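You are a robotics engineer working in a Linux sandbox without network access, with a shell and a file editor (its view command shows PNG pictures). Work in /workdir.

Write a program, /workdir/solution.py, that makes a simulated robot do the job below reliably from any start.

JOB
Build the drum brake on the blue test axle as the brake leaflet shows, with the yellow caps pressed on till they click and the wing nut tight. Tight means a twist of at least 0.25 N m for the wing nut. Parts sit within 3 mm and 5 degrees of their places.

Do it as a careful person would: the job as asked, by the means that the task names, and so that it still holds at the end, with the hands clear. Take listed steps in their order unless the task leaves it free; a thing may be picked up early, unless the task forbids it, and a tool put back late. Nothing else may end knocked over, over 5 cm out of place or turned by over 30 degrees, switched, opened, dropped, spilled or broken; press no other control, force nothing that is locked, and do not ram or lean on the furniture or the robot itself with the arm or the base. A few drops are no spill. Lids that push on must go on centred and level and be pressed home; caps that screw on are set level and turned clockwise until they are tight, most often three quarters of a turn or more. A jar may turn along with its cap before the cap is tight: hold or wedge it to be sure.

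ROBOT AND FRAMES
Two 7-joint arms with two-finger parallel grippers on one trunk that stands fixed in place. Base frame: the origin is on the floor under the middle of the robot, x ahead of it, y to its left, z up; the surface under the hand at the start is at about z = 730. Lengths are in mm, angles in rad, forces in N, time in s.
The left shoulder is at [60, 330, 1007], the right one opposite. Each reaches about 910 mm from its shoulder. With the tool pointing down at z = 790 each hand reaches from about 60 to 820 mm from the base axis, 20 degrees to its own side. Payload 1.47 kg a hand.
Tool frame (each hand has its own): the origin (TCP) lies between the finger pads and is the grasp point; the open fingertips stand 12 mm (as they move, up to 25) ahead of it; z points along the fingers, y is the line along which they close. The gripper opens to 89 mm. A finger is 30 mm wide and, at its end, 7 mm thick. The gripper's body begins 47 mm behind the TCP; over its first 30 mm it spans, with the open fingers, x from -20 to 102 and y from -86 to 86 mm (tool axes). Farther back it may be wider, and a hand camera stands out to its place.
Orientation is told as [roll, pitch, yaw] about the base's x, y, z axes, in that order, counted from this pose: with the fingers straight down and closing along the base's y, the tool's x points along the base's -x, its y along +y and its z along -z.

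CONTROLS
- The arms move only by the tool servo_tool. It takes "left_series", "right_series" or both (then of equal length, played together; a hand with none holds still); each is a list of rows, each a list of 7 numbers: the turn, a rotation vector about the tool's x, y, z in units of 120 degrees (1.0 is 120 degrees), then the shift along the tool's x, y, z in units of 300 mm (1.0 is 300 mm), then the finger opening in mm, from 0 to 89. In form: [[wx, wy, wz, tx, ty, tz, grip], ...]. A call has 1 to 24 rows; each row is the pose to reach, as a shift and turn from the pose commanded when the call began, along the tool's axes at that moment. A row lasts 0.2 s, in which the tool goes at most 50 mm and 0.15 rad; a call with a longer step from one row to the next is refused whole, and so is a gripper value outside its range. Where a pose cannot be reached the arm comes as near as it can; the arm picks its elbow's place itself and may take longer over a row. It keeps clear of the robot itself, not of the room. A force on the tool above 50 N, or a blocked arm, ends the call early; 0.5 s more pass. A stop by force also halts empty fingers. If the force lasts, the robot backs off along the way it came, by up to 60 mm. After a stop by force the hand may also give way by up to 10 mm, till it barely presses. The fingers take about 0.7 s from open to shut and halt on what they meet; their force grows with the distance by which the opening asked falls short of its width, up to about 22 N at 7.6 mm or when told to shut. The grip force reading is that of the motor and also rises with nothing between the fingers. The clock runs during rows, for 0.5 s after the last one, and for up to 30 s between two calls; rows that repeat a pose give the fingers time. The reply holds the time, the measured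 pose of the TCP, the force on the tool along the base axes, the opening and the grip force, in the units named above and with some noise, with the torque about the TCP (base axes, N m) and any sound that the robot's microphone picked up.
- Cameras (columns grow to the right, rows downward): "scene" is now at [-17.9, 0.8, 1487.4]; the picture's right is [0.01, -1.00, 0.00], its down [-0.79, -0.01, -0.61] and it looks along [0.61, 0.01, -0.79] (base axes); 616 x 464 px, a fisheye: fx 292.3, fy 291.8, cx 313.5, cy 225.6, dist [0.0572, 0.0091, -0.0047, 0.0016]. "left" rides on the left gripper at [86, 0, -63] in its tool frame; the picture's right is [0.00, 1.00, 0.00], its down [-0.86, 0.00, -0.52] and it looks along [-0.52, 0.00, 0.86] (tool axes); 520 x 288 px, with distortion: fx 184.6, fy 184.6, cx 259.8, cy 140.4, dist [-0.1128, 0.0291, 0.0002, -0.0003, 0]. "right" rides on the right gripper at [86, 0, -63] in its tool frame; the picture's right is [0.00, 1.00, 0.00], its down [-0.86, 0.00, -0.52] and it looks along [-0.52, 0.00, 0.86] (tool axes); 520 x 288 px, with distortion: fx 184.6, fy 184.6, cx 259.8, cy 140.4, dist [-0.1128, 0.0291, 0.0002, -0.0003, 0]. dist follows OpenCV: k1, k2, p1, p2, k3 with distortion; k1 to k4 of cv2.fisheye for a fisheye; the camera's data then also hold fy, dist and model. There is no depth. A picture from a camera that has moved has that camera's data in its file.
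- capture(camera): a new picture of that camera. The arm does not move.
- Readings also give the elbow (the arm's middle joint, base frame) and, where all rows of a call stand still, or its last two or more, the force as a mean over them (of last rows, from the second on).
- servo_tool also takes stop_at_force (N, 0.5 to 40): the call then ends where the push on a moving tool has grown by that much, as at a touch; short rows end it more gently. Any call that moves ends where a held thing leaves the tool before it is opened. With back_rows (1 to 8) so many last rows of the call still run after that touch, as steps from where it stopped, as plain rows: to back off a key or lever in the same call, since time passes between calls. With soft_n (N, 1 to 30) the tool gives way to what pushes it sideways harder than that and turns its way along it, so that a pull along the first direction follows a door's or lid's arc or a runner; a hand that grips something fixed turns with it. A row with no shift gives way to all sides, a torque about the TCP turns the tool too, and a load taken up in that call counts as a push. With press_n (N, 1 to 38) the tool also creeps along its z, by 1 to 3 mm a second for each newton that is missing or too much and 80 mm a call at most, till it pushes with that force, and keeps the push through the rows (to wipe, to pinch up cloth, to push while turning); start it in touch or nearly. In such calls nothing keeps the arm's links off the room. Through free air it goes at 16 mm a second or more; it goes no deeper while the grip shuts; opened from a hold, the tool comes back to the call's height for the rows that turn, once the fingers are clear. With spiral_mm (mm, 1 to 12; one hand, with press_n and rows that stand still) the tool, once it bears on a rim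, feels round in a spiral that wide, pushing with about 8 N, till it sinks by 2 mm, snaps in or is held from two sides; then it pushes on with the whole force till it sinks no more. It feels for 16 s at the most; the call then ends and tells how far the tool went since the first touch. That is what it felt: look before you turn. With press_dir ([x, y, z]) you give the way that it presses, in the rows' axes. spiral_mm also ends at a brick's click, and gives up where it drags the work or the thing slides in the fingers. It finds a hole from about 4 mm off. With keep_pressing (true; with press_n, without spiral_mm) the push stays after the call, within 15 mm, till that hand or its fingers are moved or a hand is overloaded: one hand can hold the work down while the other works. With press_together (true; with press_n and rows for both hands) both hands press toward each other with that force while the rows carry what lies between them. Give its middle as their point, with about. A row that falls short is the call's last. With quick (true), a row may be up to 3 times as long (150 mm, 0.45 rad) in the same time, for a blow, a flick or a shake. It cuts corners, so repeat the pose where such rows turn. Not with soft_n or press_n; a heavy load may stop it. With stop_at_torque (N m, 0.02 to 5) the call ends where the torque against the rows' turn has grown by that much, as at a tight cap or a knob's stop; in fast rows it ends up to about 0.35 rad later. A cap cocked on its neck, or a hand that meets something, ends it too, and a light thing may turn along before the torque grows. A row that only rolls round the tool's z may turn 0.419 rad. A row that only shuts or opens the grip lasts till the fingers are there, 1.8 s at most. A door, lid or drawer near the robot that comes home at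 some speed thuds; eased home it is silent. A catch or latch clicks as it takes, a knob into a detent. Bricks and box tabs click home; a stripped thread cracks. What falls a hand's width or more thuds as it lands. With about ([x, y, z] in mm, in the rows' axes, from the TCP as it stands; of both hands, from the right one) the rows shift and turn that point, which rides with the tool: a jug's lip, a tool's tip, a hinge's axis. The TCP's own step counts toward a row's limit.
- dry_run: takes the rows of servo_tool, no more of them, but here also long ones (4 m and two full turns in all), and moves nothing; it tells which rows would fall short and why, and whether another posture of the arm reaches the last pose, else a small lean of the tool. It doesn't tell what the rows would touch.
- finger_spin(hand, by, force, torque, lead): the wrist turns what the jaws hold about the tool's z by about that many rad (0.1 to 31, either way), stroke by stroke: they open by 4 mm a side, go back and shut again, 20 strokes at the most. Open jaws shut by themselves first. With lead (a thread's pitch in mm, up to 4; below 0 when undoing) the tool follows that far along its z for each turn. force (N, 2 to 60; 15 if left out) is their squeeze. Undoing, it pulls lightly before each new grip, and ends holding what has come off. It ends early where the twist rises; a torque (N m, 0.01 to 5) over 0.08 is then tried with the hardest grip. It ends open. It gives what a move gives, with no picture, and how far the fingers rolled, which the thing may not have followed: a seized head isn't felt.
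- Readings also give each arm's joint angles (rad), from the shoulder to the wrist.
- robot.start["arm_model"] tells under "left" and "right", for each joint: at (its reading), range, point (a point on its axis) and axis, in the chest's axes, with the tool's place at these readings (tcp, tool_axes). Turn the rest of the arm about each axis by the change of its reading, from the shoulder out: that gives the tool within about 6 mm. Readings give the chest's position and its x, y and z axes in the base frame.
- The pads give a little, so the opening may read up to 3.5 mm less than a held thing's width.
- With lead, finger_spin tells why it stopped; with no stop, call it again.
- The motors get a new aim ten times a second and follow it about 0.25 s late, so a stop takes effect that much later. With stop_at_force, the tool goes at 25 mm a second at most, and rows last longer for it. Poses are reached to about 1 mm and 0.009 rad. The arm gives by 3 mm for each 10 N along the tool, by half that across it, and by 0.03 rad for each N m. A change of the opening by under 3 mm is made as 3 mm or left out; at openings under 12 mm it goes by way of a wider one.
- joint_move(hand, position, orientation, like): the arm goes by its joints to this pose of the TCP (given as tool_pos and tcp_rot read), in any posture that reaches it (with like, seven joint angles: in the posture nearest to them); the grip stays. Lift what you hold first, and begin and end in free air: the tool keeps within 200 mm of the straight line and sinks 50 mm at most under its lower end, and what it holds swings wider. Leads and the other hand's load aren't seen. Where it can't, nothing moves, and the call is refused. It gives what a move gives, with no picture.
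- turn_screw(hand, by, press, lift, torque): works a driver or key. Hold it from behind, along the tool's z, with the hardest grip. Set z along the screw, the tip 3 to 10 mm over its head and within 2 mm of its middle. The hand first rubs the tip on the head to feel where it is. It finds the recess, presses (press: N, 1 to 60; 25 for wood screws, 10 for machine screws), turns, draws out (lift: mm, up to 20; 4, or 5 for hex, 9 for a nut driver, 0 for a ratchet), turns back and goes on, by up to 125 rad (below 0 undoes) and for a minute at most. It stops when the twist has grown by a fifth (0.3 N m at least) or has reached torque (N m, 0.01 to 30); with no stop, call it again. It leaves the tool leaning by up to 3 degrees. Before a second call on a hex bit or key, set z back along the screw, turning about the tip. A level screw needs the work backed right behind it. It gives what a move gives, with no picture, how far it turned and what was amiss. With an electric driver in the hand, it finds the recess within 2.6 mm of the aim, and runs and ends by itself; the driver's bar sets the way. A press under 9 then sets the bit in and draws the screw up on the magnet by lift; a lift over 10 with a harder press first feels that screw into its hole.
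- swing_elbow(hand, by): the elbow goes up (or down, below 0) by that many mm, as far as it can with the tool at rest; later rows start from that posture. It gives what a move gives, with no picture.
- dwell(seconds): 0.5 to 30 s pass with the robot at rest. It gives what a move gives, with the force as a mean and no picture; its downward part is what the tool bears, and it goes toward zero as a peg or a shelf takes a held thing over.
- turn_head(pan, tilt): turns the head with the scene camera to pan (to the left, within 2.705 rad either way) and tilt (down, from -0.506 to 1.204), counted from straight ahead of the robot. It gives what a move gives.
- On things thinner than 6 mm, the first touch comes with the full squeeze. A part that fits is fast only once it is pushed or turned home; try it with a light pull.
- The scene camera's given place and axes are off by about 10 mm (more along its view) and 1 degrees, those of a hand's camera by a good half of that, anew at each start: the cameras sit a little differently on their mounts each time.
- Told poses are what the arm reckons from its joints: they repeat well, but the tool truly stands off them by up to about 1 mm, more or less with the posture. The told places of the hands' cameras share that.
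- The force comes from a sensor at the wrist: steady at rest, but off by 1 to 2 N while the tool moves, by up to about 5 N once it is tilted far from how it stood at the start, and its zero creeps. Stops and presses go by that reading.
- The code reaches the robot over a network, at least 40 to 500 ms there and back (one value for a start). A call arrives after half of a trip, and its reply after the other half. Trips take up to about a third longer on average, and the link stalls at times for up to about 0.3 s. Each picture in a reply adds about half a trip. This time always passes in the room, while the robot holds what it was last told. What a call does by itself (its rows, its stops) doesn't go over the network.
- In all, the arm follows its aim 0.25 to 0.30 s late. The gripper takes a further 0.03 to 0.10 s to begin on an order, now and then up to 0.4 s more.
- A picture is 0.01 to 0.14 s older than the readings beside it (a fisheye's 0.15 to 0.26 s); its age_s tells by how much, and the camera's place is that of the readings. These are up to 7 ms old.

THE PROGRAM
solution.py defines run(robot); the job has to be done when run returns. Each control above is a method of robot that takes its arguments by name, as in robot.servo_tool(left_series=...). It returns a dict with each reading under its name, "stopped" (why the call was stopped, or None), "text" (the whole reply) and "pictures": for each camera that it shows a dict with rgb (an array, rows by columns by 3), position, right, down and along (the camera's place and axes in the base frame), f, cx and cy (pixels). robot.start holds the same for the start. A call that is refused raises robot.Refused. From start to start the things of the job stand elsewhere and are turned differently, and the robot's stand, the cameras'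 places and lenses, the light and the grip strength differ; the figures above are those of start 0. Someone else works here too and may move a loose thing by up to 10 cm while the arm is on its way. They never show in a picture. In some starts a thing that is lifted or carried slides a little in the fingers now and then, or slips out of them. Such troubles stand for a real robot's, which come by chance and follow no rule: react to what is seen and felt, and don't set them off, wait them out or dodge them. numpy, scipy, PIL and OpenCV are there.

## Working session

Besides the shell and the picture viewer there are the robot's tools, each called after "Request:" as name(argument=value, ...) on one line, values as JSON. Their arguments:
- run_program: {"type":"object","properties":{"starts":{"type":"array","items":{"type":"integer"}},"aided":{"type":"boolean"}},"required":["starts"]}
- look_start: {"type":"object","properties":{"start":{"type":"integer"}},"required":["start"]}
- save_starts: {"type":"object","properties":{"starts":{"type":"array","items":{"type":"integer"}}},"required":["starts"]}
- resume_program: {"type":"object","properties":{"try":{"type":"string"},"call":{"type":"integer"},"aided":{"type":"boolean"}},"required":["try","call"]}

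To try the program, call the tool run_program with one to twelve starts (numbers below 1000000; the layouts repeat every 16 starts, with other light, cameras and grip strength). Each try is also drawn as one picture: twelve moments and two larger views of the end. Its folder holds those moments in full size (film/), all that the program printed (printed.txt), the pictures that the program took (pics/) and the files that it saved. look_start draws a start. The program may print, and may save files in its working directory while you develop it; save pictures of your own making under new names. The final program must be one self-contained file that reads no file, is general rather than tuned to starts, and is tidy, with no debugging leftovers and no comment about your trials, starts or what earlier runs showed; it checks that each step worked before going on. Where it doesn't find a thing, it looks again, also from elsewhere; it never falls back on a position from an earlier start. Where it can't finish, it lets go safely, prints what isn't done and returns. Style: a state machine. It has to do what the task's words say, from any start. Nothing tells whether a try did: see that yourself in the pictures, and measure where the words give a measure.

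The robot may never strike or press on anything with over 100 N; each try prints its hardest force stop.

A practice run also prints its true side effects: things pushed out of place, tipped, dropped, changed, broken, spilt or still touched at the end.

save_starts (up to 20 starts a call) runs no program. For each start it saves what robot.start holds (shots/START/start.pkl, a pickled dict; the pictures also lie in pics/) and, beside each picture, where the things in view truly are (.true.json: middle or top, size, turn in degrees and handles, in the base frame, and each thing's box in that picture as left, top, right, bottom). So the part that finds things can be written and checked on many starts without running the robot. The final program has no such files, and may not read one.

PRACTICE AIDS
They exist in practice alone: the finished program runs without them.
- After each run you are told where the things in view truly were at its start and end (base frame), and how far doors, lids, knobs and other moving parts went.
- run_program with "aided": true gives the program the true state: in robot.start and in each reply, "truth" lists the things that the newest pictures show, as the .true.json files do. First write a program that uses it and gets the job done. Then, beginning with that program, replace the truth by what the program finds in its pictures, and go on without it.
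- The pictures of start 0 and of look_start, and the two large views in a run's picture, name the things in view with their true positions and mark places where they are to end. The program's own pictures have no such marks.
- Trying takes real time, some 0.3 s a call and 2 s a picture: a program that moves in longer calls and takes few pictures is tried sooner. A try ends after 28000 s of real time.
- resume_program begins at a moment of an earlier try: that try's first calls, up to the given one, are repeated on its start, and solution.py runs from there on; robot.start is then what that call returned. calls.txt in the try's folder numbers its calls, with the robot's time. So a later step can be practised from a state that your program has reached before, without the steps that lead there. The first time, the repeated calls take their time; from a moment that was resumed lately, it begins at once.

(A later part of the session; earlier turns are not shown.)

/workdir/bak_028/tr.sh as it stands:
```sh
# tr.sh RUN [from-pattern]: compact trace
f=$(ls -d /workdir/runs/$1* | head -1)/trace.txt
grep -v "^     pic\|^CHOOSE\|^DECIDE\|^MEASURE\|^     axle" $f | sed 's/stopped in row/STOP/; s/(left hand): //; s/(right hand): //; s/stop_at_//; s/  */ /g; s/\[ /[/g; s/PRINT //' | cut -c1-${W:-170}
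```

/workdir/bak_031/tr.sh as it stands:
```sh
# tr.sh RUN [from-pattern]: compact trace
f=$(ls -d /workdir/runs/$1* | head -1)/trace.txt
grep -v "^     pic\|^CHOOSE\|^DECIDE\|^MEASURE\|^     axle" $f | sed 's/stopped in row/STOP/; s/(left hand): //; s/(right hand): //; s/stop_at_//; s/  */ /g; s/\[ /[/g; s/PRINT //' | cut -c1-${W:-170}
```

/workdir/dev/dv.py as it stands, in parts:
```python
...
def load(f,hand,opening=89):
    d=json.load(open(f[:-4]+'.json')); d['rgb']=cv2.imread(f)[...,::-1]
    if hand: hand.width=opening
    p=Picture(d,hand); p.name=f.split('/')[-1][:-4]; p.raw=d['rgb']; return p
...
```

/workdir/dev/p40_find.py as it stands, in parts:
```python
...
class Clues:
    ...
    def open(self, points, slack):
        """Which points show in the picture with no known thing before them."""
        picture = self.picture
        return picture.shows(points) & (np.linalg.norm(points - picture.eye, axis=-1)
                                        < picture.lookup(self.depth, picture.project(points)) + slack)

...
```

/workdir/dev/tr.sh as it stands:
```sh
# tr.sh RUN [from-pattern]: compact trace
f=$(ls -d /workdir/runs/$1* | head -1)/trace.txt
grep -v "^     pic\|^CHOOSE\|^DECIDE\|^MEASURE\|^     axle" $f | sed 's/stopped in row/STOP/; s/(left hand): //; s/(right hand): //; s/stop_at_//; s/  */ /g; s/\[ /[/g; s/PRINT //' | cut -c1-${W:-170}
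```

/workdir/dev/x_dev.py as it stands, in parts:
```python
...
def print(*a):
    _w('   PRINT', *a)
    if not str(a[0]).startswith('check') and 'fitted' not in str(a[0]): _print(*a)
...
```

```bash
cd /workdir/dev && cat p60_plan.py && cat x_dev.py
```

```text
# ---------------------------------------------------------------------------
# Choosing a grasp that works both where a part lies and where it is to go.
# ---------------------------------------------------------------------------

Grasp = namedtuple('Grasp', 'tool centre width plain cost')
Plan = namedtuple('Plan', 'cost hand grasp opening twin goal fall release')
MOST_LEAN = rad(69)


@cache
def grasps(kind):
    """All ways to hold a kind of part; tool is the tool's pose in the part's frame."""
    found = []
    for number, (centre, axis, width) in enumerate(kind.grips):
        for y in np.outer((1, -1), axis):
            z = unit(y * y[2] - UP) if abs(y[2]) < 0.99 else np.array([1.0, 0, 0])
            for pitch in np.radians(np.arange(0, 360, 11.25)):
                R = np.column_stack([np.cross(y, z), y, z]) @ ry(pitch)
                found += [Grasp(pose(centre - R @ [offset, 0, fingertip(width) - bite], R), np.array(centre, float), width,
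                                number == 0 and offset == 0, 0.06 * abs(offset) + 0.25 * rank + 0.3 * (number and kind.spins in (1, 2) and kind.name != 'plate'))
                          for offset in (0, -6, 6, -11, 11) for rank, bite in enumerate(kind.bites)]
    return found


def hold_of(shape, grasp):
    """How far inside the rims of both pads a grasp has the part; 0 if the fingers cannot shut on it."""
    local, boxes = apply(inv(grasp.tool), shape.points), finger_boxes(grasp.width + 1.5)
    if ((local[:, None] > boxes[:, 0]) & (local[:, None] < boxes[:, 1])).all(2).any():
        return 0.0
    inside = np.minimum(fingertip(grasp.width) - local[:, 2], 15 - np.abs(local[:, 0]))
    return min(inside[np.abs(side * local[:, 1] - grasp.width / 2) < 3].max(initial=0) for side in (-1, 1))


def hand_boxes(width, opening, margin):
    """The room that the hand takes up while its fingers go from one width to the other."""
    fingers = [finger_boxes(gap) for gap in np.linspace(width, opening, 3)]
    return np.vstack([np.vstack(fingers) + [[-margin, -margin, 0], [margin, margin, 0.2]], grown(BODY_BOXES, margin)])


def lean(T):
    return math.acos(np.clip(-T[2, 2], -1, 1))


class Planner:
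    """Plans for one part, among the points of all other things."""

    def __init__(self, part, hands, obstacles, failed):
        self.part, self.kind, self.hands, self.obstacles, self.failed = part, part.kind, hands, obstacles, failed
        self.own = apply(part.T, part.shape.points)
        self.tall = obstacles[obstacles[:, 2] > TABLE + 20][::7]

    def strain(self, hand, T):
        """What a pose costs the arm, or None."""
        slack = min(hand.slack(T), hand.slack(shifted(T, 45 * UP)))
        if slack <= 0 or lean(T) > MOST_LEAN or lean(T) > 0.6 and hand.forearm_meets(T, self.tall):
            return None
        return lean(T) + 0.015 * max(0, 40 - slack)

    def opening(self, grasp):
        """How wide the fingers can come down round the part and what that costs, or None."""
        tool, hold = self.part.T @ grasp.tool, hold_of(self.kind.shape, grasp)
        if hold < 1.4:
            return None
        for spare, margin, cost in ((14, 4, 0), (9, 2, 0.4), (6, 0.8, 1.0), (4, 0, 2.0)):
            opening = min(WIDE, grasp.width + spare)
            if (rise(tool, hand_boxes(opening, opening, 0), self.own) <= 0
                    and rise(tool, hand_boxes(grasp.width, opening, margin), self.obstacles) <= 0):
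                return opening, cost + 0.3 * max(0, 4.5 - hold)
        return None

    def picks(self, worth):
        """The grasps that an arm can take where the part lies, the cheapest first; worth adds to their cost."""
        choices = []
        for grasp in grasps(self.kind):
            tool = self.part.T @ grasp.tool
            if lean(tool) < MOST_LEAN and abs(tool[2, 1]) < 0.6:
                lowest = tool[2, 3] + fingertip(grasp.width) * tool[2, 2] - 15 * abs(tool[2, 0])
                extra = worth(grasp) if lowest > TABLE else None
                for hand, bias in self.hands if extra is not None else ():
                    strain = self.strain(hand, tool)
                    if strain is not None:
                        doubt = sum(0.4 * np.allclose(plan.grasp.tool[:3, :3], grasp.tool[:3, :3], atol=0.1) + 0.15
                                    for plan in self.failed if plan.hand is hand)
                        choices.append((grasp.cost + strain + extra + bias + doubt + abs(tool[2, 1]), hand, grasp))
        for cost, hand, grasp in sorted(choices, key=lambda choice: choice[0])[:1500]:
            room = self.opening(grasp)
            if room:
                yield cost + room[1], hand, grasp, room[0]

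    def best(self, worth, finish):
        plans = []
        for number, (cost, hand, grasp, opening) in enumerate(self.picks(worth)):
            plans += [Plan(cost + extra, hand, grasp, opening, *rest) for extra, *rest in finish(hand, grasp)]
            if number > 120 or plans and number > 24:
                break
        return min(plans, key=lambda plan: plan.cost, default=None)

    def to_seat(self, step, seat):
        """A plan that takes the part straight to its seat, or None."""
        kind = self.kind
        twins = [kind.about_middle(R) for R in ([rz(rad(a)) for a in range(0, 360, 15)] if step.name == 'nut' else kind.twins)]

        def worth(grasp):
            least = min(lean(pose(R=flip) @ grasp.tool) for flip in kind.flips)
            return 2 * least if least <= step.lean and (grasp.plain or step.lean > 0.01) else None

        def finish(hand, grasp):
            wrist, choices = hand.wrist_turn(self.part.T @ grasp.tool), []
            for twin in twins:
                tool = seat @ twin @ grasp.tool
                strain, turned = self.strain(hand, tool), hand.wrist_turn(tool)
                if strain is not None and lean(tool) <= step.lean + 0.01:
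                    if step.name != 'nut':
                        choices.append((strain + 0.12 * abs(turned - wrist), twin, tool))
                    elif abs(turned - rad(272)) < rad(20) and all(hand.slack(tool @ pose(R=rz(a))) > 0 for a in (1.5, 3, 4)):
                        choices.append((strain + abs(turned - rad(272)), twin, tool))
            for cost, twin, tool in sorted(choices, key=lambda choice: choice[0])[:8]:
                for spare, margin, extra in ((10, 2, 0), (6, 0.8, 0.4)):
                    release = min(WIDE, grasp.width + spare)
                    fall = max(0, rise(tool, hand_boxes(grasp.width, release, margin), self.obstacles))
                    if fall <= step.fall:
                        yield cost + extra + 0.15 * fall, twin, None, fall, release

        return self.best(worth, finish)

    def follow_up(self, goal):
        """What it will cost to take a lying part from the side of its top, as the hand must to stand it up."""
        tools = [pose(apply(goal, self.kind.shape.middle) + 20 * UP, rz(heading(goal[:3, :3] @ flip[:, 2])) @ ry(rad(58)) @ DOWN)
                 for flip in self.kind.flips]
        strains = [(self.strain(hand, tool), tool) for tool in tools for hand, _ in self.hands]
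        return min((strain - 1 for strain, tool in strains
                    if strain is not None and rise(tool, grown(BODY_BOXES, 8), self.tall, TABLE - 99) <= 0), default=2.5)

    def to_table(self, spots):
        """A plan that sets the part down on a free spot, to end as nearly upright as the arm can manage, or None."""
        kind, R = self.kind, self.part.T[:3, :3]
        targets = []
        for down in {tuple(np.round(twin @ -rest[2], 2) + 0.0) for rest in kind.rests for twin in kind.twins}:
            down = unit(np.array(down))
            awry = min(math.acos(np.clip(-(flip @ down)[2], -1, 1)) for flip in kind.flips)
            for short in np.arange(0, kind.topple * (awry < 0.1) + 0.01, 0.2):
                for side in np.arange(0, 2 * PI, PI / 8) if short else [0]:
                    up = -resting(down).T @ rz(side) @ rx(short) @ -UP
                    turned = resting(-R @ up) @ R
                    swing = math.acos(np.clip(up @ R[2], -1, 1))
                    if swing < 2 * MOST_LEAN:
                        targets.append((3 * awry + 1.8 * short + 0.3 * swing, turned, kind.depth(turned), awry > 0.7))
        costs, turns, depths, lying = map(np.array, zip(*targets))

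        @cache
        def corners(width):
            return box_corners(hand_boxes(width, min(WIDE, width + 10), 0)).reshape(-1, 3)

        def options(grasp):
            """For each target, its cost and how far the part has to fall at the end."""
            leans = np.arccos(np.clip(-turns[:, 2] @ grasp.tool[:3, 2], -1, 1))
            lowest = (turns[:, 2] @ (apply(grasp.tool, corners(grasp.width)) - kind.shape.middle).T).min(1)
            falls = np.maximum(0, 0.3 - lowest - depths)
            return np.where((leans < MOST_LEAN) & (falls < 1.5 + 12 * kind.topple), costs + 0.2 * falls + leans, np.inf), falls

        def worth(grasp):
            least = options(grasp)[0].min()
            return least if np.isfinite(least) else None

        def finish(hand, grasp):
            wrist, (prices, falls), choices = hand.wrist_turn(self.part.T @ grasp.tool), options(grasp), []
            for k in prices.argsort()[:2]:
                for extra, spot in spots if np.isfinite(prices[k]) else ():
                    for yaw in np.radians(np.arange(0, 360, 30)):
                        goal = pose(spot + depths[k] * UP - rz(yaw) @ turns[k] @ kind.shape.middle, rz(yaw) @ turns[k])
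                        tool = shifted(goal @ grasp.tool, falls[k] * UP)
                        strain = self.strain(hand, tool)
                        if strain is not None:
                            strain += 0.15 * abs(hand.wrist_turn(tool) - wrist) + (lying[k] and self.follow_up(goal))
                            choices.append((prices[k] - prices.min() + extra + strain, goal, falls[k]))
            release = min(WIDE, grasp.width + 10)
            boxes = hand_boxes(grasp.width, release, 5)
            for cost, goal, fall in sorted(choices, key=lambda choice: choice[0])[:25]:
                if rise(goal @ grasp.tool, boxes, self.obstacles, TABLE - 99) <= fall:
                    yield cost, np.eye(4), goal, fall, release
                    return

        return self.best(worth, finish)


# ---- development hooks (not part of the final program)
import resource as _rs, fcntl as _fc, os as _os, pickle as _pk, time as _tm, traceback as _tb
np.set_printoptions(precision=2, suppress=True, linewidth=200)
_LOG = open('trace.txt', 'w'); _JL = open('joints.txt', 'w'); _N = [0, 0.0]; _PICS = []; _T0 = _tm.process_time(); _R0 = _tm.time()
_print = print
def _w(*a): _print(*a, file=_LOG, flush=True)
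def _d(T): return 'None' if T is None else '%s%s' % (T[:3, 3].round(1), np.degrees(Rotation.from_matrix(T[:3, :3]).as_euler('xyz')).round(1))
def print(*a):
    _w('   PRINT', *a)
    if not str(a[0]).startswith('check') and 'fitted' not in str(a[0]): _print(*a)
class _Rob:
    def __init__(s, r): s.r = r; s.Refused = r.Refused; s.start = r.start
    def __getattr__(s, n):
        def f(**k):
            out = getattr(s.r, n)(**k); _N[0] += 1; _N[1] = out.get('t', _N[1])
            if n in ('joint_move', 'swing_elbow'): _w('    ', n, _N[0], k['hand'], out['stopped'], out[k['hand'] + '_joint angles'], out[k['hand'] + '_elbow'], out[k['hand'] + '_tool_pos'], out[k['hand'] + '_wrist_force'], out['text'][:200] if out['stopped'] else '')
            if n == 'servo_tool':
                side = 'left' if 'left_series' in k else 'right'; _print(_N[0], side, *out[side + '_joint angles'], *out[side + '_elbow'], *out[side + '_tool_pos'], *out[side + '_tcp_rot'], file=_JL, flush=True)
            if n == 'dry_run' and 'short' in out['text']: _w('     dry:', out['text'][:230])
            if n == 'servo_tool' and (out['stopped'] or out.get('heard') or _N[2:] and _N[2]):
                side = 'left' if 'left_series' in k else 'right'; h = _JOB.hands[side == 'right']
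                _w('     #%d' % _N[0], {a: b for a, b in k.items() if 'series' not in a and a != 'press_dir'}, len(k[side + '_series']), apply(inv(_JOB.axle), out[side + '_tool_pos']).round(1), 'F', (np.array(out[side + '_wrist_force']) - h.idle[0]).round(1), 'M', (np.array(out[side + '_ft_torque']) - h.idle[1]).round(3) * 1000, 'w', out[side + '_gripper_width'], (out['stopped'] or '')[:40], out.get('heard') or '', (out['stopped'] or '')[28:150] if 'spiral_mm' in k else '')
            return out
        return f
_look = Hand.look
def _lk(s):
    p = _look(s); p.number = _N[0]; _PICS.append((_N[0], s.side, s.width)); _w('     pic', _N[0], s.side); return p
Hand.look = _lk
_near = Finder.near
def _nr(s, kind, T):
    f = _near(s, kind, T); _w('     near', kind.name, 'score %.0f match %.2f moved %.1f' % (f.score, f.match, kind.apart(f.T, T)), _d(f.T)); return f
Finder.near = _nr
_expl = Finder.explain
def _ex(s, cloud, kinds):
    fs = _expl(s, cloud, kinds)
    if fs: _w('     cloud', len(cloud), cloud.mean(0).round(), '; '.join('%s %.0f %.2f' % (f.kind.name, f.score, f.match) for f in fs[:3]), _d(fs[0].T))
    return fs
Finder.explain = _ex
_rec = Job.recognise
def _rc(s, pictures, *a):
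    if len(pictures) < 12: return _rec(s, pictures, *a)
    while True:
        for k in range(2):
            with open('/tmp/survey%d.lock' % k, 'w') as f:
                try: _fc.flock(f, _fc.LOCK_EX | _fc.LOCK_NB)
                except OSError: continue
                out = _rec(s, pictures, *a)
                for p in pictures: p.__dict__.pop('tones', 0), p.__dict__.pop('contrasts', 0)
                __import__('ctypes').CDLL(None).malloc_trim(0)
                return out
        __import__('select').select([], [], [], 2)
Job.recognise = _rc
_STATES = []; _RESUME = _EXTRA = _SKEW = None
def _snapshot(j, name):
    return dict(state=name, call=_N[0], axle=j.axle, board=j.board, parts=[(p.name, p.T, p in j.done, p.fast) for p in j.parts], steps=13 - len(j.done), done=[j.parts.index(p) for p in j.done], more=(list(j.hints), j.clearing, j.shaken),
                part=j.parts.index(j.part) if j.part else None, hand=j.hand.side if j.hand else None, 
                hands=[(h.mount, h.wood) for h in j.hands])
def _hook(name):
    f = getattr(Job, name)
    def g(s):
        _STATES.append(_snapshot(s, name)); _N[2:] = [name in ('insert', 'tamp', 'fasten', 'set_down', 'press', 'close_shoes')]
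        _w('%s #%d t%.0f cpu%.0f' % (name.upper(), _N[0], _N[1], _tm.process_time() - _T0), s.part.name if s.part and name != 'choose' else '', s.hand.joints[:3] if s.hand and name in ('pick', 'recover') else '')
        if name in ('choose', 'give_up'): _pk.dump(dict(states=_STATES, pics=_PICS, ground=s.ground and s.ground.__dict__), open('states.pkl', 'wb'))
        out = f(s)
        if name == 'decide' and s.plan:
            p = s.plan; _w('     plan', p.hand.side, 'cost %.2f' % p.cost, 'w', p.grasp.width, 'open', p.opening, p.release, 'fall %.1f' % p.fall, 'tool', _d(p.grasp.tool @ pose(R=DOWN)), 'goal', _d(p.goal))
        if name == 'measure_seat' and _SKEW: s.seat = _SKEW(s)
        if name == 'measure_seat' and s.step.carrier == 'shoes': _w('     posts', [apply(inv(s.axle) @ s.fitted(n).T, (34 * k, s.step.seat[1], 0))[:2] for n, k in SHOES.items()])
        if name == 'measure_seat': _w('     axle', _d(s.axle), 'seat', _d(inv(s.axle) @ s.seat))
        if name == 'pick' and s.hand.load: _w('     held w', s.hand.width, 'grasp err', untwist(s.hand.grasp @ s.plan.grasp.tool).round(2))
        return out
    g.__name__ = name; setattr(Job, name, g)
for _n in 'find_base survey choose search inspect decide measure_seat close_shoes audit take_back make_room extract pick set_down insert tamp press fasten check lose recover give_up finish'.split():
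    _hook(_n)
def run(robot):
    global _JOB
    _JOB = j = Job(_Rob(robot))
    if _RESUME:
        c = _RESUME['snap']; _N[0] = _RESUME['call']; j.axle, j.board = c['axle'], c['board']; j.hints, j.clearing, j.shaken = c.get('more', ([], False, False))
        for p, v in zip(j.parts, c['parts']): p.T, p.fast = v[1], len(v) > 3 and v[3]
        j.done = [j.parts[k] for k in c.get('done', [k for k, v in enumerate(c['parts']) if v[2]])]; j.part = None if c['part'] is None else j.parts[c['part']]
        j.hand = c['hand'] and j.hands[c['hand'] == 'right']
        for h, v in zip(j.hands, c['hands']):
            h.mount, h.wood = v[:2]
        j.ground = Ground.__new__(Ground); j.ground.__dict__.update(_RESUME['ground'])
        j.find_base = (lambda: _EXTRA(j)) if _EXTRA else getattr(j, c['state'])
    try: j.run()
    except Exception: _w(_tb.format_exc()); _print(_tb.format_exc()[-900:])
    g = j.ground
    _pk.dump(dict(states=_STATES, pics=_PICS, ground=g and g.__dict__), open('states.pkl', 'wb'))
    _print('left', 13 - len(j.done), 'rss', _rs.getrusage(0).ru_maxrss // 1024, 'cpu %.0f' % (_tm.process_time() - _T0), 'real %.0f' % (_tm.time() - _R0), _tm.strftime('%H:%M'))
```

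```bash
cd /workdir/dev && W=220 sh tr.sh 034_start297 | grep -v "^ #\|^ cloud" | tail -150
```

```text
INSPECT #1059 t1459 cpu158 spring 
 near spring score 3026 match 0.84 moved 2.5 [482.9 -140.3 735.9][0. 0. 77.9]
 plan right cost 0.82 w 79 open 89.0 89.0 fall 0.0 tool [0. 0. 12.3][0. 0. 90.] goal [482.3 -140.3 734.6][0. 0. 77.9]
PICK #1070 t1477 cpu161 spring [2.35 -0.73 -1.82]
 held w 79.3 grasp err [0.14 -0. 0.36 -0. -0. 0. ]
EXTRACT #1087 t1497 cpu161 spring 
SET_DOWN #1087 t1497 cpu161 spring 
 check held spring [0.54 380.66] 0 [0.87 0.56 0.29 0.88 0.86] [-0.23 0.25 -0.69 -0. -0.02 -0. ]
INSPECT #1097 t1508 cpu161 spring 
 near spring score 2978 match 0.83 moved 1.1 [482.5 -140.2 736. ][0. 0. 78.]
 plan right cost 0.82 w 79 open 89.0 89.0 fall 0.0 tool [0. 0. 12.3][0. 0. 90.] goal [482.3 -140.3 734.6][0. 0. 78.]
PICK #1108 t1526 cpu163 spring [2.35 -0.73 -1.82]
 held w 79.3 grasp err [0.02 -0. 0.4 -0. -0. -0. ]
EXTRACT #1125 t1546 cpu163 spring 
SET_DOWN #1125 t1546 cpu163 spring 
 check held spring [0.87 387.77] 0 [0.9 0.56 0.32 0.89 0.89] [0.03 0.16 -0.2 -0.01 -0.02 0. ]
INSPECT #1135 t1557 cpu163 spring 
 near spring score 3064 match 0.84 moved 1.5 [483.1 -140.5 736.1][0. 0. 78.]
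 plan right cost 0.82 w 79 open 89.0 89.0 fall 0.0 tool [0. 0. 12.3][0. 0. 90.] goal [482.3 -140.3 734.6][0. 0. 78.]
PICK #1146 t1576 cpu165 spring [2.35 -0.73 -1.81]
 held w 79.3 grasp err [-0.37 -0.04 0.11 -0. -0. -0. ]
EXTRACT #1163 t1595 cpu165 spring 
SET_DOWN #1163 t1595 cpu165 spring 
 check held spring [0.63 387.06] 0 [0.9 0.47 0.27 0.89 0.81] [-0.07 0.2 -0.74 -0.01 -0.01 0. ]
INSPECT #1173 t1606 cpu165 spring 
 near spring score 2894 match 0.80 moved 1.1 [483. -140.1 735.6][0. 0. 77.9]
 plan right cost 0.82 w 79 open 89.0 89.0 fall 0.0 tool [0. 0. 12.3][0. 0. 90.] goal [482.3 -140.3 734.6][0. 0. 77.9]
PICK #1184 t1624 cpu168 spring [2.35 -0.74 -1.81]
 held w 79.3 grasp err [-0.3 -0.02 -0.05 -0. 0. 0. ]
EXTRACT #1201 t1645 cpu168 spring 
SET_DOWN #1201 t1645 cpu168 spring 
 check held spring [0.58 376.59] 0 [0.77 0.48 0.31 0.74 0.76] [-0.22 0.34 -0.75 -0.01 -0.08 0. ]
INSPECT #1211 t1656 cpu168 spring 
 near spring score 2990 match 0.83 moved 1.7 [482.9 -140.7 736.1][0. 0. 78.3]
 plan right cost 0.82 w 79 open 89.0 89.0 fall 0.0 tool [0. 0. 12.3][0. 0. 90.] goal [482.3 -140.3 734.6][0. 0. 78.3]
PICK #1222 t1674 cpu170 spring [2.35 -0.72 -1.81]
 held w 79.3 grasp err [0.04 0.01 0.19 0. -0. -0. ]
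EXTRACT #1239 t1694 cpu170 spring 
SET_DOWN #1239 t1694 cpu170 spring 
 check held spring [0.71 382.82] 0 [0.89 0.51 0.33 0.86 0.82] [-0.01 0.16 -0.62 -0.01 -0.02 0.01]
INSPECT #1249 t1705 cpu170 spring 
 near spring score 3043 match 0.84 moved 2.1 [483.7 -140.3 736. ][-0. -0. -101.4]
 plan right cost 0.82 w 79 open 89.0 89.0 fall 0.0 tool [0. 0. 12.3][0. 0. -90.] goal [482.3 -140.3 734.6][-0. 0. -101.4]
PICK #1260 t1724 cpu173 spring [2.35 -0.73 -1.82]
 held w 79.3 grasp err [0.17 -0. 0.11 -0. -0.01 0. ]
EXTRACT #1278 t1746 cpu173 spring 
SET_DOWN #1278 t1746 cpu173 spring 
 check held spring [0.62 381.75] 0 [0.74 0.47 0.26 0.75 0.76] [-0.13 0.09 -0.72 -0.01 -0.06 0. ]
INSPECT #1288 t1756 cpu173 spring 
 near spring score 3070 match 0.84 moved 0.6 [482.7 -140.7 736.1][0. 0. 78.8]
 plan right cost 0.82 w 79 open 89.0 89.0 fall 0.0 tool [0. 0. 12.3][0. 0. 90.] goal [482.3 -140.3 734.6][0. 0. 78.8]
PICK #1299 t1775 cpu175 spring [2.35 -0.74 -1.81]
 held w 79.3 grasp err [0.41 -0. -0.45 -0. -0. 0. ]
EXTRACT #1316 t1795 cpu175 spring 
SET_DOWN #1316 t1795 cpu175 spring 
 check held spring [0.73 376.84] 0 [0.88 0.58 0.29 0.84 0.82] [-0.01 0.21 -0.53 -0.01 0. 0.01]
INSPECT #1326 t1806 cpu175 spring 
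 near spring score 2976 match 0.83 moved 1.3 [482.8 -140.3 735.9][0. 0. 79.2]
 plan right cost 0.82 w 79 open 89.0 89.0 fall 0.0 tool [0. 0. 12.3][0. 0. 90.] goal [482.3 -140.3 734.6][0. 0. 79.2]
PICK #1337 t1825 cpu178 spring [2.35 -0.74 -1.81]
 held w 79.3 grasp err [0.52 -0.05 0.19 -0. 0. 0. ]
EXTRACT #1354 t1845 cpu178 spring 
SET_DOWN #1354 t1845 cpu178 spring 
 check held spring [0.75 384.85] 0 [0.89 0.59 0.32 0.88 0.87] [0. 0.28 -0.5 -0.01 -0.01 0. ]
INSPECT #1364 t1856 cpu178 spring 
 near spring score 2954 match 0.83 moved 1.4 [482.8 -140.3 735.6][0. 0. 79.6]
 plan right cost 0.82 w 79 open 89.0 89.0 fall 0.0 tool [0. 0. 12.3][0. 0. 90.] goal [482.3 -140.3 734.6][0. 0. 79.6]
PICK #1375 t1875 cpu180 spring [2.34 -0.75 -1.81]
 held w 79.3 grasp err [0.11 0.02 -0.09 0. -0. 0. ]
EXTRACT #1393 t1896 cpu180 spring 
SET_DOWN #1393 t1896 cpu180 spring 
 check held spring [0.7 376.17] 0 [0.89 0.48 0.29 0.88 0.88] [-0.04 0.09 -0.54 -0.01 -0.01 0.01]
INSPECT #1403 t1907 cpu180 spring 
 near spring score 2990 match 0.83 moved 1.3 [483.4 -140.1 735.9][0. 0. 79.4]
 plan right cost 0.82 w 79 open 89.0 89.0 fall 0.0 tool [0. 0. 12.3][0. 0. 90.] goal [482.3 -140.3 734.6][0. 0. 79.4]
PICK #1414 t1925 cpu182 spring [2.35 -0.74 -1.81]
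 held w 79.3 grasp err [-0.45 -0.05 0.09 -0. 0. 0. ]
EXTRACT #1431 t1945 cpu182 spring 
SET_DOWN #1431 t1945 cpu182 spring 
 check held spring [0.64 381.3 ] 0 [0.77 0.45 0.29 0.76 0.77] [-0.28 0.23 -0.37 -0.01 -0.04 0. ]
INSPECT #1441 t1956 cpu182 spring 
 near spring score 2971 match 0.82 moved 1.1 [483.2 -140.6 735.9][0. 0. 79.9]
 plan right cost 0.82 w 79 open 89.0 89.0 fall 0.0 tool [0. 0. 12.3][0. 0. 90.] goal [482.3 -140.3 734.6][0. 0. 79.9]
PICK #1452 t1974 cpu185 spring [2.35 -0.73 -1.81]
 held w 79.3 grasp err [-0.51 -0.02 0.29 -0. -0. -0. ]
EXTRACT #1469 t1995 cpu185 spring 
SET_DOWN #1469 t1995 cpu185 spring 
 check held spring [0.61 387.12] 0 [0.9 0.47 0.28 0.89 0.82] [-0.09 0.22 -0.83 -0.01 -0.01 0.01]
INSPECT #1479 t2006 cpu185 spring 
 near spring score 2970 match 0.83 moved 1.7 [483.3 -140.6 735.8][0. 0. 80.2]
 plan right cost 0.82 w 79 open 89.0 89.0 fall 0.0 tool [0. 0. 12.3][0. 0. 90.] goal [482.3 -140.3 734.6][0. 0. 80.2]
PICK #1490 t2025 cpu187 spring [2.34 -0.74 -1.81]
 held w 79.3 grasp err [0.34 -0. 0.63 -0. -0. 0. ]
EXTRACT #1510 t2048 cpu187 spring 
SET_DOWN #1510 t2048 cpu187 spring 
 check held spring [0.65 386.1 ] 0 [0.72 0.53 0.3 0.74 0.76] [-0.2 0.16 -0.46 -0.01 -0.04 0. ]
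INSPECT #1520 t2059 cpu188 spring 
 near spring score 2984 match 0.83 moved 0.5 [482.7 -140.7 735.8][0. 0. 80.6]
 plan right cost 0.82 w 79 open 89.0 89.0 fall 0.0 tool [0. 0. 12.3][0. 0. 90.] goal [482.3 -140.3 734.6][0. 0. 80.6]
PICK #1531 t2078 cpu189 spring [2.35 -0.73 -1.81]
 held w 79.3 grasp err [0.04 -0.02 0.33 -0. -0. -0. ]
EXTRACT #1548 t2097 cpu190 spring 
SET_DOWN #1548 t2097 cpu190 spring 
 check held spring [0.82 385.08] 0 [0.91 0.62 0.31 0.83 0.89] [0.05 0.43 -0.02 -0.01 -0.02 0. ]
INSPECT #1558 t2108 cpu190 spring 
 near spring score 2998 match 0.83 moved 1.1 [482.6 -140.4 736. ][0. 0. 80.7]
 plan right cost 0.82 w 79 open 89.0 89.0 fall 0.0 tool [0. 0. 12.3][0. 0. 90.] goal [482.3 -140.3 734.6][0. 0. 80.7]
PICK #1569 t2127 cpu192 spring [2.35 -0.72 -1.82]
 held w 79.3 grasp err [-0.21 -0.02 -0.22 -0. -0. -0. ]
EXTRACT #1586 t2148 cpu193 spring 
SET_DOWN #1586 t2148 cpu193 spring 
 check held spring [0.71 380.36] 0 [0.88 0.53 0.29 0.87 0.86] [-0.04 0.21 -0.47 -0.01 -0. 0.01]
INSPECT #1596 t2158 cpu193 spring 
 near spring score 2934 match 0.82 moved 1.2 [483.4 -140.6 735.6][0. 0. 80.4]
 plan right cost 0.82 w 79 open 89.0 89.0 fall 0.0 tool [0. 0. 12.3][0. 0. 90.] goal [482.3 -140.3 734.6][0. 0. 80.4]
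PICK #1607 t2177 cpu195 spring [2.35 -0.74 -1.81]
 held w 79.3 grasp err [-0.1 -0.05 -0.31 -0. -0. 0.01]
EXTRACT #1624 t2198 cpu196 spring 
SET_DOWN #1624 t2198 cpu196 spring 
 check held spring [0.6 378.53] 0 [0.9 0.51 0.31 0.89 0.86] [-0.09 0.11 -0.75 -0.01 -0.01 0. ]
INSPECT #1634 t2209 cpu196 spring 
 near spring score 3004 match 0.84 moved 0.9 [483. -140.2 735.5][0. 0. 80.6]
 plan right cost 0.82 w 79 open 89.0 89.0 fall 0.0 tool [0. 0. 12.3][0. 0. 90.] goal [482.3 -140.3 734.6][0. 0. 80.6]
PICK #1645 t2227 cpu198 spring [2.35 -0.73 -1.82]
 held w 79.3 grasp err [-0.02 -0.02 0.17 -0. -0. 0. ]
EXTRACT #1662 t2248 cpu198 spring 
SET_DOWN #1662 t2248 cpu198 spring 
 check held spring [0.52 370.52] 0 [0.55 0.44 0.25 0.54 0.56] [-0.07 0.02 -0.26 -0. -0.01 0. ]
INSPECT #1672 t2259 cpu198 spring 
 near spring score 2995 match 0.83 moved 1.7 [483.1 -140.3 735.7][0. 0. 80.6]
 plan right cost 0.82 w 79 open 89.0 89.0 fall 0.0 tool [0. 0. 12.3][0. 0. 90.] goal [482.3 -140.3 734.6][0. 0. 80.6]
PICK #1683 t2277 cpu200 spring [2.35 -0.73 -1.82]
 held w 79.3 grasp err [-0.38 -0.04 0.2 -0. -0. 0. ]
EXTRACT #1700 t2297 cpu201 spring 
SET_DOWN #1700 t2297 cpu201 spring 
 check held spring [0.68 383.52] 0 [0.88 0.56 0.3 0.87 0.86] [-0.05 0.3 -0.64 -0.01 -0.01 0.01]
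INSPECT #1710 t2308 cpu201 spring 
 near spring score 2995 match 0.83 moved 1.1 [482.7 -140.3 735.8][0. 0. 81.]
 plan right cost 0.82 w 79 open 89.0 89.0 fall 0.0 tool [0. 0. 12.3][0. 0. 90.] goal [482.3 -140.3 734.6][0. 0. 81.]
PICK #1721 t2326 cpu203 spring [2.35 -0.73 -1.81]
 held w 79.3 grasp err [0.16 0.02 0.43 0. -0. -0. ]
EXTRACT #1738 t2347 cpu203 spring 
SET_DOWN #1738 t2347 cpu203 spring 
 check held spring [0.72 390.94] 0 [0.9 0.58 0.34 0.88 0.89] [0.03 0.16 -0.61 -0.01 -0.01 0.01]
INSPECT #1748 t2358 cpu204 spring 
 near spring score 2955 match 0.83 moved 1.3 [483.1 -140. 735.9][0. 0. 81.]
 plan right cost 0.82 w 79 open 89.0 89.0 fall 0.0 tool [0. 0. 12.3][0. 0. 90.] goal [482.3 -140.3 734.6][0. 0. 81.]
GIVE_UP #1759 t2376 cpu205 spring 
 not done: spring, link, cap, cap, sleeve, drum, washer, nut
FINISH #1759 t2376 cpu205 spring 
```

```bash
cd /workdir/dev && W=260 sh tr.sh 034_start297 | grep -v "^ #\|^ cloud" | awk '/#1059/{exit} {print}' | grep -n "" | sed -n '55,220p' | grep -v "check held\|EXTRACT\|held w"
```

```text
55:RECOVER #265 t368 cpu80 cam [2.31 -1.74 -1.45]
56:INSPECT #269 t376 cpu80 cam 
57: near cam score 1683 match 0.71 moved 1.1 [770.8 -172.2 730.9][0. 0. 36.9]
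58: plan right cost 3.17 w 7.6 open 21.6 17.6 fall 1.1 tool [0. 3.7 54.5][0. -11.3 -90. ] goal None
59: dry: right hand would fall short: row 11 (row 11: joint 1 at its end (1 is at the shoulder); short by 36.0 mm and 0.122 rad; another posture of the arm reaches the last pose)
60: dry: right hand would fall short: row 10, 11 (row 10: joint 1 at its end (1 is at the shoulder); short by 27.0 mm and 0.087 rad; another posture of the arm reaches the last pose)
61: measure_seat: out of reach
62:RECOVER #280 t391 cpu82 cam [2.31 -1.74 -1.44]
63:INSPECT #284 t400 cpu82 cam 
64: near cam score 1636 match 0.70 moved 1.1 [770.9 -172.3 731.1][0. 0. 36.5]
65: plan right cost 4.75 w 19.4 open 33.4 25.4 fall 10.4 tool [-8.5 0. 56.4][0. 22.5 180. ] goal None
66:PICK #303 t423 cpu84 cam [2.87 -1.61 -1.38]
69:INSERT #323 t446 cpu84 cam 
71:INSPECT #336 t465 cpu85 cam 
72: near cam score 573 match 0.72 moved 0.6 [569.1 100.1 745.3][0. 0. 89.9]
73:CHECK #348 t484 cpu86 cam 
74: check cam [0.25 0.41 0.55 0. 0. 3.14]
75: cam fitted
76:INSPECT #348 t484 cpu86 leading shoe 
77: near leading shoe score 12906 match 0.81 moved 0.3 [471.7 -136.5 730.8][-0. -0. 69.]
78: plan right cost 0.80 w 9.7 open 23.7 15.7 fall 0.3 tool [50.1 0. 39.9][0. 0. -90.] goal None
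79: dry: right hand would fall short: row 11, 12 (row 11: joint 1 at its end (1 is at the shoulder); short by 25.0 mm and 0.192 rad; another posture of the arm reaches the last pose)
80: dry: right hand would fall short: row 11, 12 (row 11: joint 1 at its end (1 is at the shoulder); short by 27.0 mm and 0.227 rad; another posture of the arm reaches the last pose)
81: dry: right hand would fall short: row 10, 11, 12 (row 10: joint 1 at its end (1 is at the shoulder); short by 13.0 mm and 0.105 rad; another posture of the arm reaches the last pose)
82: dry: right hand would fall short: row 12 (row 12: joint 1 at its end (1 is at the shoulder); short by 4.0 mm and 0.035 rad; another posture of the arm reaches the last pose)
83: dry: right hand would fall short: row 11, 12 (row 11: joint 1 at its end (1 is at the shoulder); short by 4.0 mm and 0.035 rad; another posture of the arm reaches the last pose)
84: dry: right hand would fall short: row 10, 11, 12 (row 10: joint 1 at its end (1 is at the shoulder); short by 13.0 mm and 0.105 rad; another posture of the arm reaches the last pose)
85: dry: right hand would fall short: row 10, 11, 12 (row 10: joint 1 at its end (1 is at the shoulder); short by 13.0 mm and 0.105 rad; another posture of the arm reaches the last pose)
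86: dry: right hand would fall short: row 10, 11, 12 (row 10: joint 1 at its end (1 is at the shoulder); short by 13.0 mm and 0.105 rad; another posture of the arm reaches the last pose)
87: dry: right hand would fall short: row 10, 11, 12 (row 10: joint 1 at its end (1 is at the shoulder); short by 13.0 mm and 0.105 rad; another posture of the arm reaches the last pose)
88: measure_seat: out of reach
89:RECOVER #368 t502 cpu89 leading shoe [2.41 -0.67 -1.8 ]
90:INSPECT #373 t518 cpu89 leading shoe 
91: near leading shoe score 12979 match 0.81 moved 0.8 [471.6 -136.5 730.8][-0. -0. 68.9]
92: plan right cost 1.11 w 9.7 open 23.7 15.7 fall 0.3 tool [50.1 0. 39.9][0. 0. 90.] goal None
93: dry: right hand would fall short: row 10, 11, 12 (row 10: joint 1 at its end (1 is at the shoulder); short by 5.0 mm and 0.087 rad; another posture of the arm reaches the last pose)
94: dry: right hand would fall short: row 11, 12 (row 11: joint 1 at its end (1 is at the shoulder); short by 24.0 mm and 0.524 rad; another posture of the arm reaches the last pose)
95: dry: right hand would fall short: row 11, 12 (row 11: joint 1 at its end (1 is at the shoulder); short by 24.0 mm and 0.524 rad; another posture of the arm reaches the last pose)
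96: dry: right hand would fall short: row 11, 12 (row 11: joint 1 at its end (1 is at the shoulder); short by 24.0 mm and 0.524 rad; another posture of the arm reaches the last pose)
97: dry: right hand would fall short: row 11, 12 (row 11: joint 1 at its end (1 is at the shoulder); short by 24.0 mm and 0.524 rad; another posture of the arm reaches the last pose)
98: dry: right hand would fall short: row 11, 12 (row 11: joint 1 at its end (1 is at the shoulder); short by 24.0 mm and 0.524 rad; another posture of the arm reaches the last pose)
99: measure_seat: out of reach
100:RECOVER #388 t531 cpu92 leading shoe [2.41 -0.67 -1.81]
101:INSPECT #393 t545 cpu92 leading shoe 
102: near leading shoe score 12888 match 0.81 moved 0.6 [471.6 -136.5 730.6][-0. -0. 68.9]
103: plan left cost 1.57 w 9.7 open 23.7 15.7 fall 0.3 tool [50.1 0. 39.9][0. 0. 90.] goal None
104:PICK #409 t574 cpu94 leading shoe [2.9 -1.16 -1.83]
105: dry: left hand would fall short: row 1, 2, 3, 4 (row 1: joint 1 at its end (1 is at the shoulder); short by 14.0 mm and 0.0 rad; another posture of the arm reaches the last pose)
106: dry: left hand would fall short: row 1, 2, 3, 4 (row 1: joint 1 at its end (1 is at the shoulder); short by 14.0 mm and 0.0 rad; another posture of the arm reaches the last pose)
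107: dry: left hand would fall short: row 1, 2, 3, 4 (row 1: joint 1 at its end (1 is at the shoulder); short by 14.0 mm and 0.0 rad; another posture of the arm reaches the last pose)
110:INSERT #427 t593 cpu94 leading shoe 
112:INSPECT #442 t618 cpu95 leading shoe 
113: near leading shoe score 5652 match 0.79 moved 0.5 [611.4 100.6 764.8][-0. -0. -89.7]
114:CHECK #453 t636 cpu96 leading shoe 
115: check leading shoe [-0.2 0.14 0.03 -0. 0. -0. ]
116: leading shoe fitted
117:INSPECT #453 t636 cpu96 trailing shoe 
118: near trailing shoe score 13551 match 0.84 moved 0.7 [482. 162.7 730.2][0. 0. -93.3]
119: plan left cost 0.46 w 9.7 open 23.7 15.7 fall 0.3 tool [-50.1 0. 39.9][0. 0. -90.] goal None
120:PICK #474 t666 cpu99 trailing shoe [2.77 -0.89 -2.07]
123:INSERT #491 t684 cpu99 trailing shoe 
125:INSPECT #507 t707 cpu100 trailing shoe 
126: near trailing shoe score 4056 match 0.82 moved 0.9 [611. 101.1 764.5][0. 0. -90.2]
127:CHECK #518 t725 cpu101 trailing shoe 
128: check trailing shoe [-0.36 0.01 -0.08 -0. 0. -0.01]
129: trailing shoe fitted
130:CLOSE_SHOES #518 t725 cpu101 trailing shoe 
131: check pinch 75.1 [-0.5 -0.7 0.7]
132:INSPECT #525 t737 cpu101 spring 
133: near spring score 3042 match 0.82 moved 1.1 [634.9 239. 735. ][0. -0. 113.3]
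134: plan left cost 1.59 w 79 open 89.0 89.0 fall 10.5 tool [0. 0. 12.3][0. 0. 90.] goal None
135: posts [array([32.68, -21.54]), array([-33.61, -21.07])]
136:PICK #546 t766 cpu105 spring [2.62 -1.21 -1.67]
139:INSERT #563 t787 cpu105 spring 
141:TAMP #574 t801 cpu105 spring 
142: check tamp 0.5840190038602486 [0.1 -0.4 0.5]
143:INSPECT #577 t807 cpu105 spring 
144: near spring score 1507 match 0.77 moved 0.8 [589.6 100.1 779.9][0. -0. 89.7]
145:CHECK #588 t824 cpu108 spring 
146: check spring [0.51 0.49 0.52 0. 0. 3.14]
147: spring fitted
148:INSPECT #588 t824 cpu108 spring 
149: near spring score 2950 match 0.82 moved 0.5 [588.7 -167.8 745.9][0. 0. 79.2]
150: plan right cost 1.17 w 79 open 89.0 89.0 fall 0.0 tool [0. 0. 12.3][0. 0. 90.] goal [482.3 -140.3 734.6][0. 0. 79.2]
151:PICK #599 t844 cpu110 spring [2.58 -0.76 -2.09]
154:SET_DOWN #617 t866 cpu111 spring 
156:INSPECT #627 t878 cpu111 spring 
157: near spring score 2949 match 0.82 moved 1.6 [482.8 -139.6 736.1][0. 0. 78.8]
158: plan left cost 1.86 w 79 open 89.0 89.0 fall 10.5 tool [0. 0. 12.3][0. 0. 90.] goal None
159: posts [array([33.93, 22.41]), array([-33.91, 22.9 ])]
160:PICK #651 t915 cpu115 spring [2.82 -0.9 -2.11]
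161: dry: left hand would fall short: row 1, 2 (row 1: joint 1 at its end (1 is at the shoulder); short by 13.0 mm and 0.0 rad; another posture of the arm reaches the last pose)
162: dry: left hand would fall short: row 1, 2, 3, 4 (row 1: joint 1 at its end (1 is at the shoulder); short by 11.0 mm and 0.0 rad; another posture of the arm reaches the last pose)
163: dry: left hand would fall short: row 1, 2, 3, 4 (row 1: joint 1 at its end (1 is at the shoulder); short by 13.0 mm and 0.0 rad; another posture of the arm reaches the last pose)
164: dry: left hand would fall short: row 1, 2, 3, 4 (row 1: joint 1 at its end (1 is at the shoulder); short by 13.0 mm and 0.0 rad; another posture of the arm reaches the last pose)
165: dry: left hand would fall short: row 1, 2, 3, 4 (row 1: joint 1 at its end (1 is at the shoulder); short by 13.0 mm and 0.0 rad; another posture of the arm reaches the last pose)
166: dry: left hand would fall short: row 1, 2, 3, 4 (row 1: joint 1 at its end (1 is at the shoulder); short by 13.0 mm and 0.0 rad; another posture of the arm reaches the last pose)
167: dry: left hand would fall short: row 1 (row 1: joint 1 at its end (1 is at the shoulder); short by 63.0 mm and 0.0 rad; another posture of the arm reaches the last pose)
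168: pick: out of reach
169:RECOVER #661 t922 cpu115 spring [3.06 -1.06 -1.87]
170:INSPECT #665 t930 cpu115 spring 
171: near spring score 3017 match 0.84 moved 1.1 [482.8 -139.6 735.8][0. 0. 78.7]
172: plan left cost 2.32 w 79 open 89.0 89.0 fall 10.5 tool [0. 0. 12.3][0. 0. -90.] goal None
173: posts [array([33.92, 22.37]), array([-33.88, 22.9 ])]
174:PICK #687 t962 cpu118 spring [2.69 -1.24 -1.68]
175: dry: left hand would fall short: row 8, 9, 10, 11, 12 (row 8: joint 1 at its end (1 is at the shoulder); short by 32.0 mm and 0.367 rad; another posture of the arm reaches the last pose)
176: dry: left hand would fall short: row 9, 10, 11, 12 (row 9: joint 1 at its end (1 is at the shoulder); short by 24.0 mm and 0.244 rad; another posture of the arm reaches the last pose)
177: dry: left hand would fall short: row 10, 11, 12 (row 10: joint 1 at its end (1 is at the shoulder); short by 21.0 mm and 0.227 rad; another posture of the arm reaches the last pose)
178: dry: left hand would fall short: row 9, 10, 11, 12 (row 9: joint 1 at its end (1 is at the shoulder); short by 4.0 mm and 0.052 rad; another posture of the arm reaches the last pose)
179: dry: left hand would fall short: row 10, 11, 12 (row 10: joint 1 at its end (1 is at the shoulder); short by 25.0 mm and 0.297 rad; another posture of the arm reaches the last pose)
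180: dry: left hand would fall short: row 10, 11, 12 (row 10: joint 1 at its end (1 is at the shoulder); short by 21.0 mm and 0.227 rad; another posture of the arm reaches the last pose)
181: dry: left hand would fall short: row 10, 11, 12 (row 10: joint 1 at its end (1 is at the shoulder); short by 21.0 mm and 0.227 rad; another posture of the arm reaches the last pose)
182: dry: left hand would fall short: row 10, 11, 12 (row 10: joint 1 at its end (1 is at the shoulder); short by 21.0 mm and 0.227 rad; another posture of the arm reaches the last pose)
183: dry: left hand would fall short: row 10, 11, 12 (row 10: joint 1 at its end (1 is at the shoulder); short by 21.0 mm and 0.227 rad; another posture of the arm reaches the last pose)
184: pick: out of reach
185:RECOVER #696 t962 cpu119 spring [2.69 -1.24 -1.68]
186:AUDIT #700 t973 cpu119 spring 
187: near cam score 194 match 0.78 moved 1.2 [568.6 99.3 745.3][-1.3 -1.8 -90.3]
188: check audit cam 0.6097146516590177 551.6541830644753 0.7840515077926864
189: near spring score 1418 match 0.79 moved 0.9 [590. 100. 780.3][-0. 0. -90.3]
190: check audit spring 0.6590334548743179 1486.7266968847152 0.7942874000300801
191:INSPECT #712 t989 cpu134 spring 
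192: near spring score 3002 match 0.83 moved 1.1 [482.7 -139.5 735.8][0. 0. 78.7]
193: plan right cost 0.82 w 79 open 89.0 89.0 fall 0.0 tool [0. 0. 12.3][0. 0. 90.] goal [482.3 -140.3 734.6][0. 0. 78.7]
194:PICK #724 t1024 cpu136 spring [2.35 -0.74 -1.81]
197:SET_DOWN #741 t1044 cpu136 spring 
199:INSPECT #751 t1056 cpu136 spring 
200: near spring score 2926 match 0.82 moved 1.2 [483.5 -140.4 735.9][0. 0. 78.7]
201: plan right cost 0.82 w 79 open 89.0 89.0 fall 0.0 tool [0. 0. 12.3][0. 0. 90.] goal [482.3 -140.3 734.6][0. 0. 78.7]
202:PICK #762 t1074 cpu138 spring [2.35 -0.74 -1.81]
205:SET_DOWN #782 t1098 cpu139 spring 
207:INSPECT #792 t1109 cpu139 spring 
208: near spring score 2998 match 0.84 moved 0.7 [482.9 -140.3 735.7][0. 0. 78.7]
209: plan right cost 0.82 w 79 open 89.0 89.0 fall 0.0 tool [0. 0. 12.3][0. 0. 90.] goal [482.3 -140.3 734.6][0. 0. 78.7]
210:PICK #803 t1127 cpu141 spring [2.35 -0.74 -1.81]
213:SET_DOWN #820 t1148 cpu142 spring 
215:INSPECT #830 t1159 cpu142 spring 
216: near spring score 3016 match 0.84 moved 1.3 [482.9 -140.3 736.2][0. 0. 79.2]
217: plan right cost 0.82 w 79 open 89.0 89.0 fall 0.0 tool [0. 0. 12.3][0. 0. 90.] goal [482.3 -140.3 734.6][0. 0. 79.2]
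218:PICK #841 t1177 cpu144 spring [2.35 -0.73 -1.81]
```

```bash
cd /workdir/dev && python3 -c "
import pickle,numpy as np
s=pickle.load(open('../shots/0/start.pkl','rb'))
print(s.keys())
import pprint
pprint.pprint(s['arm_model'],width=200)
"; grep -n "joint_move\|swing" ../runs/034_start297/trace.txt | head -20 | cut -c1-220; ls
```

```text
dict_keys(['stopped', 'text', 't', 'left_tool_pos', 'left_tcp_rot', 'left_wrist_force', 'left_ft_torque', 'left_gripper_width', 'left_finger_force', 'left_joint angles', 'left_elbow', 'right_tool_pos', 'right_tcp_rot', 'right_wrist_force', 'right_ft_torque', 'right_gripper_width', 'right_finger_force', 'right_joint angles', 'right_elbow', 'chest position', 'chest axes', 'head pan, tilt', 'pictures', 'arm_model'])
{'left': {'at': [0.97581, -0.35308, -0.30788, 2.01743, -0.10437, 1.46102, -2.44329],
          'axis': [[0.0, 0.0, -1.0], [0.8282, 0.5604, 0.0], [0.1938, -0.2864, -0.9383], [0.6299, 0.7696, -0.1048], [-0.7621, 0.6384, 0.108], [0.6421, 0.7666, -0.0012], [-0.0004, 0.002, 1.0]],
          'point': [[60.0, 330.0, 0.0], [60.0, 330.0, 0.0], [3.2, 413.9, 274.9], [42.7, 384.0, 292.2], [315.3, 166.2, 331.8], [315.3, 166.2, 331.8], [373.6, 117.2, 235.0]],
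          'range': [[-3.05433, 3.05433], [-2.02458, 2.05949], [-3.05433, 3.05433], [-0.05236, 3.15905], [-3.05433, 3.05433], [-1.65806, 3.10669], [-3.05433, 3.05433]],
          'slides': [False, False, False, False, False, False, False],
          'tcp': [373.7, 116.9, 85.2],
          'tool_axes': [[-1.0, -0.0012, -0.0004], [-0.0012, 1.0, -0.002], [0.0004, -0.002, -1.0]]},
 'right': {'at': [1.3282, -0.70511, -0.71611, 2.06472, -0.4407, 1.64009, -2.43212],
           'axis': [[0.0, 0.0, 1.0], [-0.9707, 0.2402, 0.0], [-0.1557, -0.6292, 0.7615], [-0.6122, 0.6665, 0.4255], [0.7564, 0.6504, 0.0695], [-0.652, 0.7582, 0.0001], [0.0001, 0.0002, -1.0]],
           'point': [[60.0, -330.0, 0.0], [60.0, -330.0, 0.0], [14.4, -514.4, 223.1], [55.1, -493.4, 248.8], [332.0, -298.8, 342.5], [332.0, -298.8, 342.5], [389.6, -249.3, 245.5]],
           'range': [[-3.05433, 3.05433], [-2.02458, 2.05949], [-3.05433, 3.05433], [-0.05236, 3.15905], [-3.05433, 3.05433], [-1.65806, 3.10669], [-3.05433, 3.05433]],
           'slides': [False, False, False, False, False, False, False],
           'tcp': [389.7, -249.2, 95.7],
           'tool_axes': [[-1.0, -0.0007, -0.0001], [-0.0007, 1.0, 0.0002], [0.0001, 0.0002, -1.0]]}}
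P0.json
P1.json
P2.json
P3.json
P4.json
P5.json
arm0.py
base.py
c1.py
c2.py
c3.py
c4.py
c5.py
cache_020_start128.pkl
cache_020_start129.pkl
cache_020_start130.pkl
cache_020_start131.pkl
cache_020_start132.pkl
cache_020_start133.pkl
cache_020_start134.pkl
cache_020_start135.pkl
cam.py
crop.py
devfit.py
dv.py
e1.py
e2.py
e3.py
ed.py
ex1.py
ex10.py
ex11.py
ex12.py
ex13.py
ex14.py
ex15.py
ex2.py
ex3.py
ex4.py
ex5.py
ex6.py
ex7.py
ex8.py
ex9.py
gm.py
mk.sh
mont.py
p10_geom.py
p20_parts.py
p30_camera.py
p35_base.py
p40_find.py
p50_hand.py
p60_plan.py
p70_job.py
res.py
t1.py
t10.py
t11.py
t12.py
t13.py
t14.py
t15.py
t16.py
t17.py
t18.py
t19.py
t2.py
t20.py
t3.py
t4.py
t5.py
t6.py
t7.py
t8.py
t9.py
tones.pkl
tr.sh
x_dev.py
x_resume.py
x_survey.py
```

```bash
cd /workdir/runs && grep -h "dry:" 03[124]_*/trace.txt | sed 's/.*(row [0-9]*: //; s/; short by.*mm and [0-9.]* rad//' | cut -c1-140 | sort | uniq -c | sort -rn | head -20; for d in 03[124]_*; do echo $d $(grep -c "dry:" $d/trace.txt) $(grep -c "out of reach" $d/trace.txt); done
```

```text
     94 joint 1 at its end (1 is at the shoulder); another posture of the arm reaches the last pose)
     25 joint 6, 7 at its end (1 is at the shoulder); another posture of the arm reaches the last pose)
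     15 joint 6 at its end (1 is at the shoulder); another posture of the arm reaches the last pose)
      7 joint 1, 7 at its end (1 is at the shoulder); another posture of the arm reaches the last pose)
      1 the arm is stretched; another posture of the arm reaches the last pose)
031_start256 0 0
031_start257 0 0
031_start259 0 0
031_start260 1 0
031_start261 0 0
031_start262 0 0
031_start264 0 0
031_start266 0 0
032_start274 0 0
032_start279 0 0
032_start280 38 2
032_start281 0 0
032_start283 0 0
032_start284 3 0
032_start285 0 0
032_start287 0 0
034_start288 0 0
034_start289 0 0
034_start291 32 8
034_start293 0 0
034_start297 53 8
034_start298 5 0
034_start299 10 2
034_start302 0 0
```

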